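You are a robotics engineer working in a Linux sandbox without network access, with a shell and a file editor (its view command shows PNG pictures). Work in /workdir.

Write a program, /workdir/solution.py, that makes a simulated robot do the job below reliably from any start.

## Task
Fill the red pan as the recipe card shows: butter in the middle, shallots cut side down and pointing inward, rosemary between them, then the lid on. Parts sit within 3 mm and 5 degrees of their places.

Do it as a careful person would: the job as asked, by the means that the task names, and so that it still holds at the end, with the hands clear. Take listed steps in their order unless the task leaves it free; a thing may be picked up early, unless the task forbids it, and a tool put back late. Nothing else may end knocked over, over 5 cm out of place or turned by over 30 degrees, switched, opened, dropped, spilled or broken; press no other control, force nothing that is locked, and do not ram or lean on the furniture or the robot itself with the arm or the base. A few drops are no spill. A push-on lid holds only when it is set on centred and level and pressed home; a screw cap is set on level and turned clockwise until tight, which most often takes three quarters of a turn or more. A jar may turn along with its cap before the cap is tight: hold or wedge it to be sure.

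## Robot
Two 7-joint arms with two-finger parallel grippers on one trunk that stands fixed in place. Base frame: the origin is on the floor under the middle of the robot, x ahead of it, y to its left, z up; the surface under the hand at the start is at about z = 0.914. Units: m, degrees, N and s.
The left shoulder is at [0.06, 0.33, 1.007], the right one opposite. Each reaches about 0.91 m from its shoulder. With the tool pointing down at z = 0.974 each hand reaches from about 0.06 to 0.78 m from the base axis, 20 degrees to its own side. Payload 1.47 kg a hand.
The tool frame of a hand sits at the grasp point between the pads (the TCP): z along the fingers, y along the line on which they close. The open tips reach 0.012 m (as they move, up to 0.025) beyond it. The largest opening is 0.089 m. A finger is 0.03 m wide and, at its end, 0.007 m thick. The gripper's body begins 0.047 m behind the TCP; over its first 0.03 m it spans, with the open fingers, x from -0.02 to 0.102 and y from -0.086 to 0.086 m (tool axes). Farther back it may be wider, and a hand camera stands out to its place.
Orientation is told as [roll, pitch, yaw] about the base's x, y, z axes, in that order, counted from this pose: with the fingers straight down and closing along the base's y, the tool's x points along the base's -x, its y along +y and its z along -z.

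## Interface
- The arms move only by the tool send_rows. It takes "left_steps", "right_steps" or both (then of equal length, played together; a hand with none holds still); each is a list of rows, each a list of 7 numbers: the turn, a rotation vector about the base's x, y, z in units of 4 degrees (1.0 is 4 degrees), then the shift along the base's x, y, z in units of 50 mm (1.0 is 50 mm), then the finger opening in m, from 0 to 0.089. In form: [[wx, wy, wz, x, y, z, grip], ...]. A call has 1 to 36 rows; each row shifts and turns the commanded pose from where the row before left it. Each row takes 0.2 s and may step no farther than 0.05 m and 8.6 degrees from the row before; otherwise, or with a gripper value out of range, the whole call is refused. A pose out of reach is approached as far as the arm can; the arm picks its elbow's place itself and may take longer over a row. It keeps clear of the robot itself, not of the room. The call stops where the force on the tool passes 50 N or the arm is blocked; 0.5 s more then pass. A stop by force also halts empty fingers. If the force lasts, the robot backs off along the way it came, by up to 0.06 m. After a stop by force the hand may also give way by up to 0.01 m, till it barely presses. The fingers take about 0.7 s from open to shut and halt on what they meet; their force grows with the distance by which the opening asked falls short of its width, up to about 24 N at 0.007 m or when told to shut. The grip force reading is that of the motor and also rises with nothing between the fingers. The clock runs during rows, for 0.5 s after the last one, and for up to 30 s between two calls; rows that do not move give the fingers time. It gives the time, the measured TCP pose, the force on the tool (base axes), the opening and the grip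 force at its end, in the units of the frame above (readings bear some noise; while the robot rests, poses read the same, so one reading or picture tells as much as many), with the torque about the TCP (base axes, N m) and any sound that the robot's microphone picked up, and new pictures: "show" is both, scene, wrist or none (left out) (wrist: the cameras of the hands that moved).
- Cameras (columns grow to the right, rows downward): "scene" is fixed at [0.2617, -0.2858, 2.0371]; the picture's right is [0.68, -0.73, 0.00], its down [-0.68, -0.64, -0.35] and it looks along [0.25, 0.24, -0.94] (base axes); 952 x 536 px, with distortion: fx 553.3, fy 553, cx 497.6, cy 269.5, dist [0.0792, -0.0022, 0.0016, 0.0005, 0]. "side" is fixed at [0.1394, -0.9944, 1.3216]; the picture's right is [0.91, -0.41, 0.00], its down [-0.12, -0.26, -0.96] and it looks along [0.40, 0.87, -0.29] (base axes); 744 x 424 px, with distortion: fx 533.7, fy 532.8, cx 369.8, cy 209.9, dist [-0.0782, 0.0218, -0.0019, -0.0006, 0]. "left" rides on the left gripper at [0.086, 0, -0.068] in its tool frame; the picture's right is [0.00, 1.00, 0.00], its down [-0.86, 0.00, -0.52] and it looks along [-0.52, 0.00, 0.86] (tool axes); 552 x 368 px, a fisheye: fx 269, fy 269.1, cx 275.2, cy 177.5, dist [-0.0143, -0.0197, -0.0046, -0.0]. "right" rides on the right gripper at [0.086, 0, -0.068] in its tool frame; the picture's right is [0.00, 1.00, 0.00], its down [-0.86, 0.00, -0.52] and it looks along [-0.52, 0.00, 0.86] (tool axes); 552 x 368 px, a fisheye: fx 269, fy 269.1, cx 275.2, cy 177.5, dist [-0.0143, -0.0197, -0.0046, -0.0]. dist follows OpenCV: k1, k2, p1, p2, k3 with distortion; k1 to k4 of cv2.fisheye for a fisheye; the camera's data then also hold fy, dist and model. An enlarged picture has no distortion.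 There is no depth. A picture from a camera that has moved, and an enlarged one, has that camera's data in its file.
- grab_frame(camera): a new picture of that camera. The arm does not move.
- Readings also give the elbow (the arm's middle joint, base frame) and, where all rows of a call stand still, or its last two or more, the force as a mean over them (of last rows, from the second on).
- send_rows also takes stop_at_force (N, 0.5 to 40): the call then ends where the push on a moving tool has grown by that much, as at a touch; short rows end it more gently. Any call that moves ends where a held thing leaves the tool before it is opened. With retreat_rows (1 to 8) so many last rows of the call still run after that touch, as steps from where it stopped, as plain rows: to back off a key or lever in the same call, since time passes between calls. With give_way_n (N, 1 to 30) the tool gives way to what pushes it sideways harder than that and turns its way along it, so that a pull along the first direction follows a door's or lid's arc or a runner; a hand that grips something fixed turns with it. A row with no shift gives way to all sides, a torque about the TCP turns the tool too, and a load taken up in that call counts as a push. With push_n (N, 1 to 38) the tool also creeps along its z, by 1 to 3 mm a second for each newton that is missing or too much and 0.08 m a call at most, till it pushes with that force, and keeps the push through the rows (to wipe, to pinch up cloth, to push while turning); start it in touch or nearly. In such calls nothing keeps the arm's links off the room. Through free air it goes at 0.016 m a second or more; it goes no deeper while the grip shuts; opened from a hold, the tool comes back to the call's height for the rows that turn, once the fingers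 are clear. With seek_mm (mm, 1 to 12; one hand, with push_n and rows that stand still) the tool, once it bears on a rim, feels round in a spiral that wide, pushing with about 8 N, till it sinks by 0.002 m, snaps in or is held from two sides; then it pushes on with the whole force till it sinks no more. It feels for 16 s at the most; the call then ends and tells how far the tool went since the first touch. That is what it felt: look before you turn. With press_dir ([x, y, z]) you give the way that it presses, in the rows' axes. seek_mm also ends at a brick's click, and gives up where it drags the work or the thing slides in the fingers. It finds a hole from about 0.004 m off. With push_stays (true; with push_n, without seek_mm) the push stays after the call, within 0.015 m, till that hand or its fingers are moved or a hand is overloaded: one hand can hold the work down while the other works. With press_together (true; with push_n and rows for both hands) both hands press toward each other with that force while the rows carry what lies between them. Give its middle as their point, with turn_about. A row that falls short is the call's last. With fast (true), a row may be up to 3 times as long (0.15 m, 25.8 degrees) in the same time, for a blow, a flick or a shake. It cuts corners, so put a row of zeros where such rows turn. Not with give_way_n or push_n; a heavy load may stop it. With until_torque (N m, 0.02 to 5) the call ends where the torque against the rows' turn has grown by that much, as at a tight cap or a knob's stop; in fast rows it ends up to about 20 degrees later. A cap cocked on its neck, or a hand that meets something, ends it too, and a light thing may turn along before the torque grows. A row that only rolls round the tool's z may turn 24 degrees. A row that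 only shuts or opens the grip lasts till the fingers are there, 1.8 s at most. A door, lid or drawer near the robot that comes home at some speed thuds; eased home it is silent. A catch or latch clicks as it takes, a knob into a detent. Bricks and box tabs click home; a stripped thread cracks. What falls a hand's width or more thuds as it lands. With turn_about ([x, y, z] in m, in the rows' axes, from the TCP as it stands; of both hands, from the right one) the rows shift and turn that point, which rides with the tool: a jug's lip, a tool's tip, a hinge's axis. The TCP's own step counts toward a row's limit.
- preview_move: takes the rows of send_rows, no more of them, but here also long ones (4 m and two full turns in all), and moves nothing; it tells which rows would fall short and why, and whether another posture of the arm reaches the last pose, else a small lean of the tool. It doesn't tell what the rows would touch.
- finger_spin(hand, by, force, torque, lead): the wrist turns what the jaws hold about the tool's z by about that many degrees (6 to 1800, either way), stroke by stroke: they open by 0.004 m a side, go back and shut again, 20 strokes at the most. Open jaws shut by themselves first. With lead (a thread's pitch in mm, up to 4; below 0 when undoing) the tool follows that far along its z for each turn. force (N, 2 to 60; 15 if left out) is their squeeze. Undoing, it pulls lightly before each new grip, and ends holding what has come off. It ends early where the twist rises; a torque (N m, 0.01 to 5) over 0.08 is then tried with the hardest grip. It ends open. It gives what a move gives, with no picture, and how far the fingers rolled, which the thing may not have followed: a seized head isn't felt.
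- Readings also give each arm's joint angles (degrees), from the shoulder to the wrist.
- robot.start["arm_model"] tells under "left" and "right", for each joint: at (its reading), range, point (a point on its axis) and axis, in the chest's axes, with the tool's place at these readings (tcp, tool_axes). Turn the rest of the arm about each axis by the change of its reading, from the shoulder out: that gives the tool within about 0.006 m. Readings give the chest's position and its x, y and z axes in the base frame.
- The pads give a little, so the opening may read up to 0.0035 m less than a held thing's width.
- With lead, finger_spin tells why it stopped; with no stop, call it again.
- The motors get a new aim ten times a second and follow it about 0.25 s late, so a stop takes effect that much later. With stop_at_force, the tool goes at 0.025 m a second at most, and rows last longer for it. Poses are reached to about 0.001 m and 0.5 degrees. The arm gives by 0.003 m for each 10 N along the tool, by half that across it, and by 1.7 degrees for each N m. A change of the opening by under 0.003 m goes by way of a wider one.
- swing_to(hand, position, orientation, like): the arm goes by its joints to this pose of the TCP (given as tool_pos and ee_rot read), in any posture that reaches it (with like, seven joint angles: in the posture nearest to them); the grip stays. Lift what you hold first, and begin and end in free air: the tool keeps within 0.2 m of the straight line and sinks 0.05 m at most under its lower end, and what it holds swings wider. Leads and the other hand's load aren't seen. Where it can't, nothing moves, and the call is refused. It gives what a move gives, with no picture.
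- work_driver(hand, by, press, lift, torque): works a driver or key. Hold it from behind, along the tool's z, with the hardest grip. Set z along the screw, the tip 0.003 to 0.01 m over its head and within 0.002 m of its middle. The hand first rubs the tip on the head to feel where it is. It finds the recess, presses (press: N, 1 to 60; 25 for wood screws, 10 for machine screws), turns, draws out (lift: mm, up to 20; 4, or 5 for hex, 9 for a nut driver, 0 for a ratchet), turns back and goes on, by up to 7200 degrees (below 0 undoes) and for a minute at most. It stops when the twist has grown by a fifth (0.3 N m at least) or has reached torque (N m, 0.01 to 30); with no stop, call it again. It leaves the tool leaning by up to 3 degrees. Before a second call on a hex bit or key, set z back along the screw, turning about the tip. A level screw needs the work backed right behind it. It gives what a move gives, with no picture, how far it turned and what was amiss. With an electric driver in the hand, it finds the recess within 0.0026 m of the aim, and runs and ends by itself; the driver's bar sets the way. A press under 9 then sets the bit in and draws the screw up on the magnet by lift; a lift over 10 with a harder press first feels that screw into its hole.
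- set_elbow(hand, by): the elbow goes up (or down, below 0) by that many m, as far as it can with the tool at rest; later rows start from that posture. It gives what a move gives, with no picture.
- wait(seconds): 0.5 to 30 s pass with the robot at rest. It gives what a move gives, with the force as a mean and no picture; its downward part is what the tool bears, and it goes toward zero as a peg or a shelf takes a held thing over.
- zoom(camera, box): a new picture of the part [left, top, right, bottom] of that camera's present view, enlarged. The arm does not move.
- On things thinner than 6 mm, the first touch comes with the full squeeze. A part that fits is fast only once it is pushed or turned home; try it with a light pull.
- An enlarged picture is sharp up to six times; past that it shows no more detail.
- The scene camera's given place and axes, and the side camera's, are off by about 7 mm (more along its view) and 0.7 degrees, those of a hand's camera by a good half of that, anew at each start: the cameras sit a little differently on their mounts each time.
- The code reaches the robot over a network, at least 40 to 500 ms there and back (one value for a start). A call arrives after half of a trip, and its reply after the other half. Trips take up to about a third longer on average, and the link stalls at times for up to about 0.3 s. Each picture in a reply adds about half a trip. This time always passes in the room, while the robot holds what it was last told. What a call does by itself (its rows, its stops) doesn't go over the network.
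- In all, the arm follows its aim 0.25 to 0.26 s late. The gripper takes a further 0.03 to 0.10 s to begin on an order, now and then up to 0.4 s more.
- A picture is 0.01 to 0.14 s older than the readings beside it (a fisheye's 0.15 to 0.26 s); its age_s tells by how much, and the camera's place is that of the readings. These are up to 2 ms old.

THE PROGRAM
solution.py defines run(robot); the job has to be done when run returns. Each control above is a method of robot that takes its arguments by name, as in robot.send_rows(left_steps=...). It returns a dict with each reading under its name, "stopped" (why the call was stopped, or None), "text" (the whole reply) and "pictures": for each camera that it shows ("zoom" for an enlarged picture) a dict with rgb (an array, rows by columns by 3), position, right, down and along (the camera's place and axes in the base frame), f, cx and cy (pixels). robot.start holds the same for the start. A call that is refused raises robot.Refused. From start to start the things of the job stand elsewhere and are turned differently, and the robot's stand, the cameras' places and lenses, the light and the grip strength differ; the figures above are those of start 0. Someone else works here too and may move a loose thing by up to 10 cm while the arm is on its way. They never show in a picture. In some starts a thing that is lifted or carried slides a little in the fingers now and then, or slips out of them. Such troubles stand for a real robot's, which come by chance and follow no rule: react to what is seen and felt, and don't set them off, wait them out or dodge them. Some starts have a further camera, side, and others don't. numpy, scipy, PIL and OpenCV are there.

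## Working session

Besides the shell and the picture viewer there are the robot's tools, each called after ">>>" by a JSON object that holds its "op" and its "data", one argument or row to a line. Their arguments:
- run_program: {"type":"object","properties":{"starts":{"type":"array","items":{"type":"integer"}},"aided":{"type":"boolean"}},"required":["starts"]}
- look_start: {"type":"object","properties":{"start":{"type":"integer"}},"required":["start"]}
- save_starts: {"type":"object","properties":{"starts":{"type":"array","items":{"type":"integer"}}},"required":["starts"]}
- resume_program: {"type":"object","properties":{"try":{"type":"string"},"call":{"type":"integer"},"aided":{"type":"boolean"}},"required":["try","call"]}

Start 0 reads:
time_s: 0.0
left_tool_pos: [0.3198, 0.2266, 1.1924]
left_ee_rot: [0.0, 0.0, 0.0]
left_ft_force: [0.7, -0.1, -0.2]
left_wrist_torque: [0.01, -0.01, -0.01]
left_width: 0.0887
left_grip_force: 0.0
left_joint angles: [51.7, -34.5, -17.1, 108.1, -9.9, 105.0, -145.1]
left_elbow: [-0.004, 0.4359, 1.2769]
right_tool_pos: [0.3812, -0.0881, 1.2077]
right_ee_rot: [0.0, 0.0, 0.0]
right_ft_force: [-0.5, -0.1, -0.5]
right_wrist_torque: [-0.01, 0.01, -0.01]
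right_width: 0.0887
right_grip_force: 0.0
right_joint angles: [34.3, -8.5, 2.3, 85.9, 0.4, 102.5, -143.3]
right_elbow: [0.0663, -0.323, 1.306]
chest position: [0.0, -0.0, 1.0069]
chest axes: [[1.0, -0.0002, 0.0], [0.0002, 1.0, 0.0], [0.0, 0.0, 1.0]]
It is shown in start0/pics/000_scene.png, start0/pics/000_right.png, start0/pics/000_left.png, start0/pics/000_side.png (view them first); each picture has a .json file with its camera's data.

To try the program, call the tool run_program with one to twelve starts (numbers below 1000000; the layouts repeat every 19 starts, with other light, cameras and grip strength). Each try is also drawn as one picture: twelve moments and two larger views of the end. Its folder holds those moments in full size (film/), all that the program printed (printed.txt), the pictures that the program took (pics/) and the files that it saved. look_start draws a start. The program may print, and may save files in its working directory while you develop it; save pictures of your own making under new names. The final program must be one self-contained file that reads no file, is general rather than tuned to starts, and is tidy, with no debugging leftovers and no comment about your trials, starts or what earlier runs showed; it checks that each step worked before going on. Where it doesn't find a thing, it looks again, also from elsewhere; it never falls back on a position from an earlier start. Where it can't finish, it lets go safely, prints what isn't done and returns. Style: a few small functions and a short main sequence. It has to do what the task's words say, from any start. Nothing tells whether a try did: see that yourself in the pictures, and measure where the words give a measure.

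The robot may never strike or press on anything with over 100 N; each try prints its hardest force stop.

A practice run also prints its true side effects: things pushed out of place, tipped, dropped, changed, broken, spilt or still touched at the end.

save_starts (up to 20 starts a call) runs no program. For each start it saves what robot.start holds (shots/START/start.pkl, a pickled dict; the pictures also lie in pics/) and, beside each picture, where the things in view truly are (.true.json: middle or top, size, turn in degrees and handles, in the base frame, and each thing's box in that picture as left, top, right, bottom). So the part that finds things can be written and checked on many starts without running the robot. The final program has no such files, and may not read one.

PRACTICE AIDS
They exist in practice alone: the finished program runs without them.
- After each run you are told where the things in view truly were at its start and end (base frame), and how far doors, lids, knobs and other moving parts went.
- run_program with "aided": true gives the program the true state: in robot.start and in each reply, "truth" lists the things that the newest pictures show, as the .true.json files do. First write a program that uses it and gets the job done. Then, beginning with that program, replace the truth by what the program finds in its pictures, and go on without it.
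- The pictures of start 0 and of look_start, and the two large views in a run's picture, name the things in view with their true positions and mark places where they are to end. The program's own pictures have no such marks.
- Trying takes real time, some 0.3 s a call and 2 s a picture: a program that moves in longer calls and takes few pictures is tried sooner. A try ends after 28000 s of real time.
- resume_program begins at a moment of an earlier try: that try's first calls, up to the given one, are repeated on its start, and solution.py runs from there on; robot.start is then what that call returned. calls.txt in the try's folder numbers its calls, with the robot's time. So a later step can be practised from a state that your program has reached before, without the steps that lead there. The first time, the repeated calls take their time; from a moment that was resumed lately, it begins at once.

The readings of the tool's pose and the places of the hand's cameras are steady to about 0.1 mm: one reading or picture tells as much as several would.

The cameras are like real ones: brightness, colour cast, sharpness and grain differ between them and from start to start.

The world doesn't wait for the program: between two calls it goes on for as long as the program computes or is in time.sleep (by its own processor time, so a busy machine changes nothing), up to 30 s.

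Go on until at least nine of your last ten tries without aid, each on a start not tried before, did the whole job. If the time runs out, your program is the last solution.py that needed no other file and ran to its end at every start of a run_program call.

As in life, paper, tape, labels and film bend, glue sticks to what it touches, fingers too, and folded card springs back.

```bash
cd /workdir; ls -laR . | head -50; cat start0/pics/*.json; nproc; python3 -V; pip list 2>/dev/null | head -50
```

```text
.:
total 16
drwxr-xr-x  4 agent agent 4096 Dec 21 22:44 .
drwxr-xr-x 22 root  root  4096 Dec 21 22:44 ..
drwxr-xr-x  2 agent agent 4096 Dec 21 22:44 pics
drwxr-xr-x  3 agent agent 4096 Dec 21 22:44 start0

./pics:
total 8
drwxr-xr-x 2 agent agent 4096 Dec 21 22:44 .
drwxr-xr-x 4 agent agent 4096 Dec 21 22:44 ..

./start0:
total 12
drwxr-xr-x 3 agent agent 4096 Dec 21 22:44 .
drwxr-xr-x 4 agent agent 4096 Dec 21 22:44 ..
drwxr-xr-x 2 agent agent 4096 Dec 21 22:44 pics

./start0/pics:
total 1768
drwxr-xr-x 2 agent agent   4096 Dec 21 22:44 .
drwxr-xr-x 3 agent agent   4096 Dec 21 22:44 ..
-rw-r--r-- 1 agent agent    269 Jan  1  1970 000_left.json
-rw-r--r-- 1 agent agent 276198 Jan  1  1970 000_left.png
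-rw-r--r-- 1 agent agent    270 Jan  1  1970 000_right.json
-rw-r--r-- 1 agent agent 300385 Jan  1  1970 000_right.png
-rw-r--r-- 1 agent agent    277 Jan  1  1970 000_scene.json
-rw-r--r-- 1 agent agent 757339 Jan  1  1970 000_scene.png
-rw-r--r-- 1 agent agent    279 Jan  1  1970 000_side.json
-rw-r--r-- 1 agent agent 443161 Jan  1  1970 000_side.png
{"position": [0.2344, 0.2267, 1.2597], "right": [0.0001, 1.0, 0.0011], "down": [0.855, -0.0006, 0.5187], "along": [0.5187, 0.0009, -0.855], "f": 269.0, "cx": 275.2, "cy": 177.5, "fy": 269.1, "dist": [-0.0143, -0.0197, -0.0046, -0.0], "model": "fisheye", "age_s": 0.233}{"position": [0.294, -0.088, 1.2769], "right": [0.0001, 1.0, 0.0015], "down": [0.8546, -0.0009, 0.5193], "along": [0.5193, 0.0013, -0.8546], "f": 269.0, "cx": 275.2, "cy": 177.5, "fy": 269.1, "dist": [-0.0143, -0.0197, -0.0046, -0.0], "model": "fisheye", "age_s": 0.189}{"position": [0.2617, -0.2858, 2.0371], "right": [0.6847, -0.7288, 0.0], "down": [-0.6839, -0.6425, -0.3457], "along": [0.2519, 0.2367, -0.9384], "f": 553.3, "cx": 497.6, "cy": 269.5, "fy": 553.0, "dist": [0.0792, -0.0022, 0.0016, 0.0005, 0], "model": "radial", "age_s": 0.126}{"position": [0.1394, -0.9944, 1.3216], "right": [0.9107, -0.4131, 0.0], "down": [-0.1181, -0.2604, -0.9583], "along": [0.3959, 0.8727, -0.2859], "f": 533.7, "cx": 369.8, "cy": 209.9, "fy": 532.8, "dist": [-0.0782, 0.0218, -0.0019, -0.0006, 0], "model": "radial", "age_s": 0.117}2
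Python 3.13.15
```

View /workdir/start0/pics/000_scene.png

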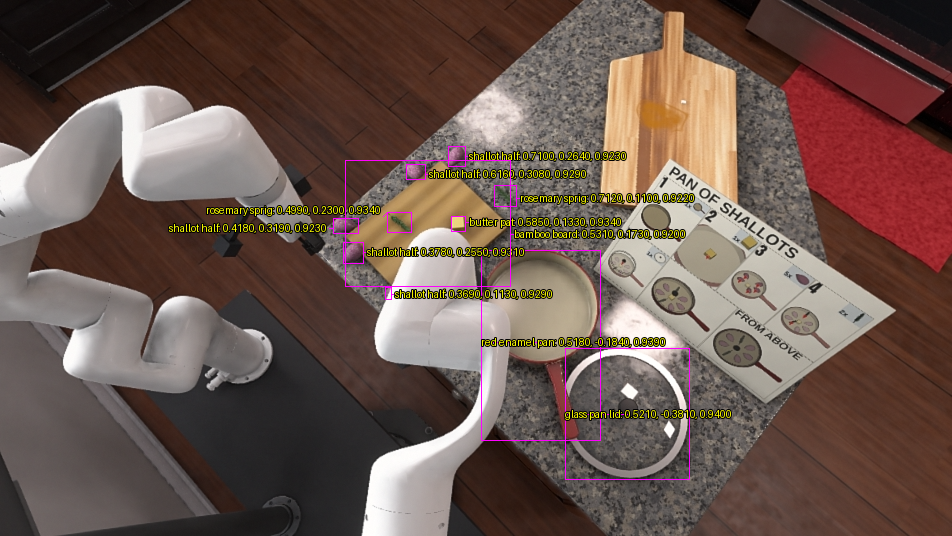

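View /workdir/start0/pics/000_right.png

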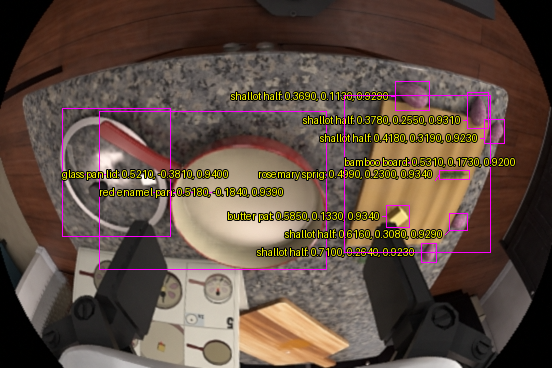

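View /workdir/start0/pics/000_left.png

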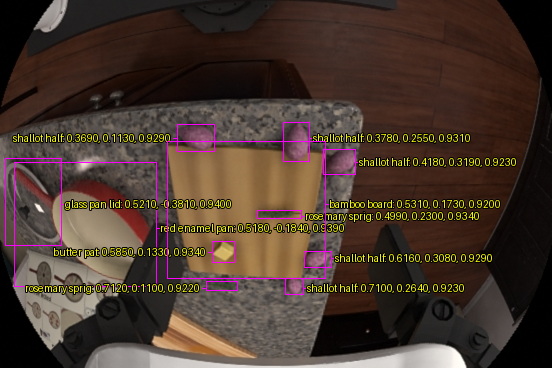

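View /workdir/start0/pics/000_side.png

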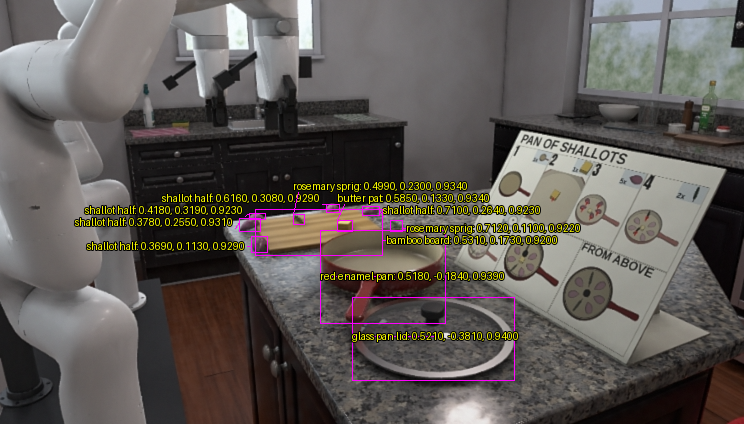

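>>> {"op": "save_starts", "data": {
  "starts": [0,1,2,3,4,5,6,7,8,9,10,11,12,13,14,15,16,17,18]
}}

```text
shots/0: start.pkl, pics/000_scene.true.json, pics/000_right.true.json, pics/000_left.true.json, pics/000_side.true.json
shots/1: start.pkl, pics/000_scene.true.json, pics/000_right.true.json, pics/000_left.true.json, pics/000_side.true.json
shots/2: start.pkl, pics/000_scene.true.json, pics/000_right.true.json, pics/000_left.true.json, pics/000_side.true.json
shots/3: start.pkl, pics/000_scene.true.json, pics/000_right.true.json, pics/000_left.true.json, pics/000_side.true.json
shots/4: start.pkl, pics/000_scene.true.json, pics/000_right.true.json, pics/000_left.true.json, pics/000_side.true.json
shots/5: start.pkl, pics/000_scene.true.json, pics/000_right.true.json, pics/000_left.true.json, pics/000_side.true.json
shots/6: start.pkl, pics/000_scene.true.json, pics/000_right.true.json, pics/000_left.true.json, pics/000_side.true.json
shots/7: start.pkl, pics/000_scene.true.json, pics/000_right.true.json, pics/000_left.true.json, pics/000_side.true.json
shots/8: start.pkl, pics/000_scene.true.json, pics/000_right.true.json, pics/000_left.true.json, pics/000_side.true.json
shots/9: start.pkl, pics/000_scene.true.json, pics/000_right.true.json, pics/000_left.true.json, pics/000_side.true.json
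shots/10: start.pkl, pics/000_scene.true.json, pics/000_right.true.json, pics/000_left.true.json, pics/000_side.true.json
shots/11: start.pkl, pics/000_scene.true.json, pics/000_right.true.json, pics/000_left.true.json, pics/000_side.true.json
shots/12: start.pkl, pics/000_scene.true.json, pics/000_right.true.json, pics/000_left.true.json, pics/000_side.true.json
shots/13: start.pkl, pics/000_scene.true.json, pics/000_right.true.json, pics/000_left.true.json, pics/000_side.true.json
shots/14: start.pkl, pics/000_scene.true.json, pics/000_right.true.json, pics/000_left.true.json, pics/000_side.true.json
shots/15: start.pkl, pics/000_scene.true.json, pics/000_right.true.json, pics/000_left.true.json, pics/000_side.true.json
shots/16: start.pkl, pics/000_scene.true.json, pics/000_right.true.json, pics/000_left.true.json, pics/000_side.true.json
shots/17: start.pkl, pics/000_scene.true.json, pics/000_right.true.json, pics/000_left.true.json, pics/000_side.true.json
shots/18: start.pkl, pics/000_scene.true.json, pics/000_right.true.json, pics/000_left.true.json, pics/000_side.true.json
```

```bash
cd /workdir; ls -R shots | head -40; python3 -c "
import numpy,scipy,cv2,PIL;print(numpy.__version__,scipy.__version__,cv2.__version__,PIL.__version__)"; python3 -c "import matplotlib" ; python3 -c "import sklearn"; python3 -c "import torch"; free -g
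```

```text
shots:
0
1
10
11
12
13
14
15
16
17
18
2
3
4
5
6
7
8
9

shots/0:
pics
start.pkl

shots/0/pics:
000_left.json
000_left.png
000_left.true.json
000_right.json
000_right.png
000_right.true.json
000_scene.json
000_scene.png
000_scene.true.json
000_side.json
000_side.png
000_side.true.json

shots/1:
2.3.5 1.16.1 4.12.0 12.3.0
               total        used        free      shared  buff/cache   available
Mem:               3           0           3           0           0           3
Swap:              0           0           0Traceback (most recent call last):
  File "<string>", line 1, in <module>
    import matplotlib
ModuleNotFoundError: No module named 'matplotlib'
Traceback (most recent call last):
  File "<string>", line 1, in <module>
    import sklearn
ModuleNotFoundError: No module named 'sklearn'
Traceback (most recent call last):
  File "<string>", line 1, in <module>
    import torch
ModuleNotFoundError: No module named 'torch'
```

```bash
cd /workdir; cat shots/0/pics/000_scene.true.json; echo; python3 -c "
import pickle
s=pickle.load(open('shots/0/start.pkl','rb'))
for k,v in s.items():
    if k=='pictures':
        for c,p in v.items(): print(c,{a:(b.shape if a=='rgb' else b) for a,b in p.items()})
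    else: print(k,':',v)
"
```

```text
{"time_s": 0.0, "things": [{"name": "red enamel pan", "centre": [0.518, -0.184, 0.939], "size": [0.385, 0.24, 0.05], "yaw": -125.0, "tilt": 0, "foot_top_z": [0.914, 0.964], "box": [481, 250, 600, 440]}, {"name": "butter pat", "centre": [0.585, 0.133, 0.934], "size": [0.028, 0.028, 0.017], "yaw": 139.0, "tilt": 0, "foot_top_z": [0.926, 0.943], "box": [451, 216, 465, 231]}, {"name": "shallot half", "centre": [0.616, 0.308, 0.929], "size": [0.054, 0.034, 0.019], "yaw": 90.0, "tilt": 14, "foot_top_z": [0.914, 0.945], "box": [406, 164, 425, 179]}, {"name": "shallot half", "centre": [0.418, 0.319, 0.923], "size": [0.054, 0.034, 0.019], "yaw": -56.0, "tilt": 0, "foot_top_z": [0.914, 0.933], "box": [333, 218, 358, 233]}, {"name": "shallot half", "centre": [0.378, 0.255, 0.931], "size": [0.054, 0.034, 0.019], "yaw": 175.0, "tilt": 17, "foot_top_z": [0.914, 0.947], "box": [343, 242, 363, 263]}, {"name": "shallot half", "centre": [0.369, 0.113, 0.929], "size": [0.054, 0.034, 0.019], "yaw": -110.0, "tilt": 23, "foot_top_z": [0.911, 0.947], "box": [385, 287, 391, 299]}, {"name": "shallot half", "centre": [0.71, 0.264, 0.923], "size": [0.054, 0.034, 0.019], "yaw": -166.0, "tilt": 0, "foot_top_z": [0.914, 0.933], "box": [448, 146, 465, 166]}, {"name": "rosemary sprig", "centre": [0.499, 0.23, 0.934], "size": [0.072, 0.016, 0.016], "yaw": -88.0, "tilt": 0, "foot_top_z": [0.926, 0.942], "box": [387, 212, 411, 232]}, {"name": "rosemary sprig", "centre": [0.712, 0.11, 0.922], "size": [0.072, 0.016, 0.016], "yaw": 85.0, "tilt": 0, "foot_top_z": [0.914, 0.93], "box": [494, 185, 516, 206]}, {"name": "glass pan lid", "centre": [0.521, -0.381, 0.94], "size": [0.242, 0.242, 0.052], "yaw": -62.0, "tilt": 0, "foot_top_z": [0.914, 0.966], "box": [565, 348, 689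, 479]}, {"name": "bamboo board", "centre": [0.531, 0.173, 0.92], "size": [0.23, 0.28, 0.012], "yaw": -94.0, "tilt": 0, "foot_top_z": [0.914, 0.926], "box": [345, 160, 510, 286]}]}
stopped : None
text : time_s: 0.0
left_tool_pos: [0.3198, 0.2266, 1.1924]
left_ee_rot: [0.0, 0.0, 0.0]
left_ft_force: [0.7, -0.1, -0.2]
left_wrist_torque: [0.01, -0.01, -0.01]
left_width: 0.0887
left_grip_force: 0.0
left_joint angles: [51.7, -34.5, -17.1, 108.1, -9.9, 105.0, -145.1]
left_elbow: [-0.004, 0.4359, 1.2769]
right_tool_pos: [0.3812, -0.0881, 1.2077]
right_ee_rot: [0.0, 0.0, 0.0]
right_ft_force: [-0.5, -0.1, -0.5]
right_wrist_torque: [-0.01, 0.01, -0.01]
right_width: 0.0887
right_grip_force: 0.0
right_joint angles: [34.3, -8.5, 2.3, 85.9, 0.4, 102.5, -143.3]
right_elbow: [0.0663, -0.323, 1.306]
chest position: [0.0, -0.0, 1.0069]
chest axes: [[1.0, -0.0002, 0.0], [0.0002, 1.0, 0.0], [0.0, 0.0, 1.0]]
time_s : 0.0
left_tool_pos : [0.3198, 0.2266, 1.1924]
left_ee_rot : [0.0, 0.0, 0.0]
left_ft_force : [0.7, -0.1, -0.2]
left_wrist_torque : [0.01, -0.01, -0.01]
left_width : 0.0887
left_grip_force : 0.0
left_joint angles : [51.7, -34.5, -17.1, 108.1, -9.9, 105.0, -145.1]
left_elbow : [-0.004, 0.4359, 1.2769]
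right_tool_pos : [0.3812, -0.0881, 1.2077]
right_ee_rot : [0.0, 0.0, 0.0]
right_ft_force : [-0.5, -0.1, -0.5]
right_wrist_torque : [-0.01, 0.01, -0.01]
right_width : 0.0887
right_grip_force : 0.0
right_joint angles : [34.3, -8.5, 2.3, 85.9, 0.4, 102.5, -143.3]
right_elbow : [0.0663, -0.323, 1.306]
chest position : [0.0, -0.0, 1.0069]
chest axes : [[1.0, -0.0002, 0.0], [0.0002, 1.0, 0.0], [0.0, 0.0, 1.0]]
scene {'position': array([ 0.2617, -0.2858,  2.0371]), 'right': array([ 0.6847, -0.7288,  0.    ]), 'down': array([-0.6839, -0.6425, -0.3457]), 'along': array([ 0.2519,  0.2367, -0.9384]), 'f': 553.3, 'cx': 497.6, 'cy': 269.5, 'fy': 553.0, 'dist': array([ 0.0792, -0.0022,  0.0016,  0.0005,  0.    ]), 'model': 'radial', 'age_s': 0.126, 'rgb': (536, 952, 3)}
right {'position': array([ 0.294 , -0.088 ,  1.2769]), 'right': array([1.0e-04, 1.0e+00, 1.5e-03]), 'down': array([ 0.8546, -0.0009,  0.5193]), 'along': array([ 0.5193,  0.0013, -0.8546]), 'f': 269.0, 'cx': 275.2, 'cy': 177.5, 'fy': 269.1, 'dist': array([-0.0143, -0.0197, -0.0046, -0.    ]), 'model': 'fisheye', 'age_s': 0.189, 'rgb': (368, 552, 3)}
left {'position': array([0.2344, 0.2267, 1.2597]), 'right': array([1.0e-04, 1.0e+00, 1.1e-03]), 'down': array([ 8.550e-01, -6.000e-04,  5.187e-01]), 'along': array([ 0.5187,  0.0009, -0.855 ]), 'f': 269.0, 'cx': 275.2, 'cy': 177.5, 'fy': 269.1, 'dist': array([-0.0143, -0.0197, -0.0046, -0.    ]), 'model': 'fisheye', 'age_s': 0.233, 'rgb': (368, 552, 3)}
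side {'position': array([ 0.1394, -0.9944,  1.3216]), 'right': array([ 0.9107, -0.4131,  0.    ]), 'down': array([-0.1181, -0.2604, -0.9583]), 'along': array([ 0.3959,  0.8727, -0.2859]), 'f': 533.7, 'cx': 369.8, 'cy': 209.9, 'fy': 532.8, 'dist': array([-0.0782,  0.0218, -0.0019, -0.0006,  0.    ]), 'model': 'radial', 'age_s': 0.117, 'rgb': (424, 744, 3)}
arm_model : {'left': {'at': [51.7, -34.5, -17.06, 108.1, -9.86, 105.01, -145.08], 'range': [[-175.0, 175.0], [-116.0, 118.0], [-175.0, 175.0], [-3.0, 181.0], [-175.0, 175.0], [-95.0, 178.0], [-175.0, 175.0]], 'point': [[0.06, 0.33, 0.0], [0.06, 0.33, 0.0], [-0.0429, 0.4602, 0.2415], [-0.0051, 0.4373, 0.2699], [0.2576, 0.2702, 0.4322], [0.2576, 0.2702, 0.4322], [0.3198, 0.2266, 0.3352]], 'axis': [[0.0, 0.0, -1.0], [0.7848, 0.6198, 0.0], [0.351, -0.4445, -0.8241], [0.6004, 0.7822, -0.1662], [-0.792, 0.553, -0.2586], [0.5726, 0.8198, -0.0007], [0.0007, 0.0004, 1.0]], 'slides': [False, False, False, False, False, False, False], 'tcp': [0.3197, 0.2265, 0.1854], 'tool_axes': [[-1.0, 0.0003, 0.0007], [0.0003, 1.0, -0.0004], [-0.0007, -0.0004, -1.0]]}, 'right': {'at': [34.29, -8.46, 2.3, 85.92, 0.35, 102.53, -143.33], 'range': [[-175.0, 175.0], [-116.0, 118.0], [-175.0, 175.0], [-3.0, 181.0], [-175.0, 175.0], [-95.0, 178.0], [-175.0, 175.0]], 'point': [[0.06, -0.33, 0.0], [0.06, -0.33, 0.0], [0.0244, -0.3543, 0.2898], [0.0661, -0.3233, 0.2975], [0.3206, -0.1334, 0.4475], [0.3206, -0.1334, 0.4475], [0.3815, -0.0881, 0.3505]], 'axis': [[0.0, 0.0, 1.0], [-0.5634, 0.8262, 0.0], [-0.1216, -0.0829, 0.9891], [-0.5958, 0.8031, -0.0059], [0.7833, 0.5826, 0.217], [-0.5968, 0.8024, 0.0001], [0.0, 0.0001, -1.0]], 'slides': [False, False, False, False, False, False, False], 'tcp': [0.3815, -0.088, 0.2007], 'tool_axes': [[-1.0, 0.0004, 0.0],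 [0.0004, 1.0, 0.0001], [0.0, 0.0001, -1.0]]}}
```

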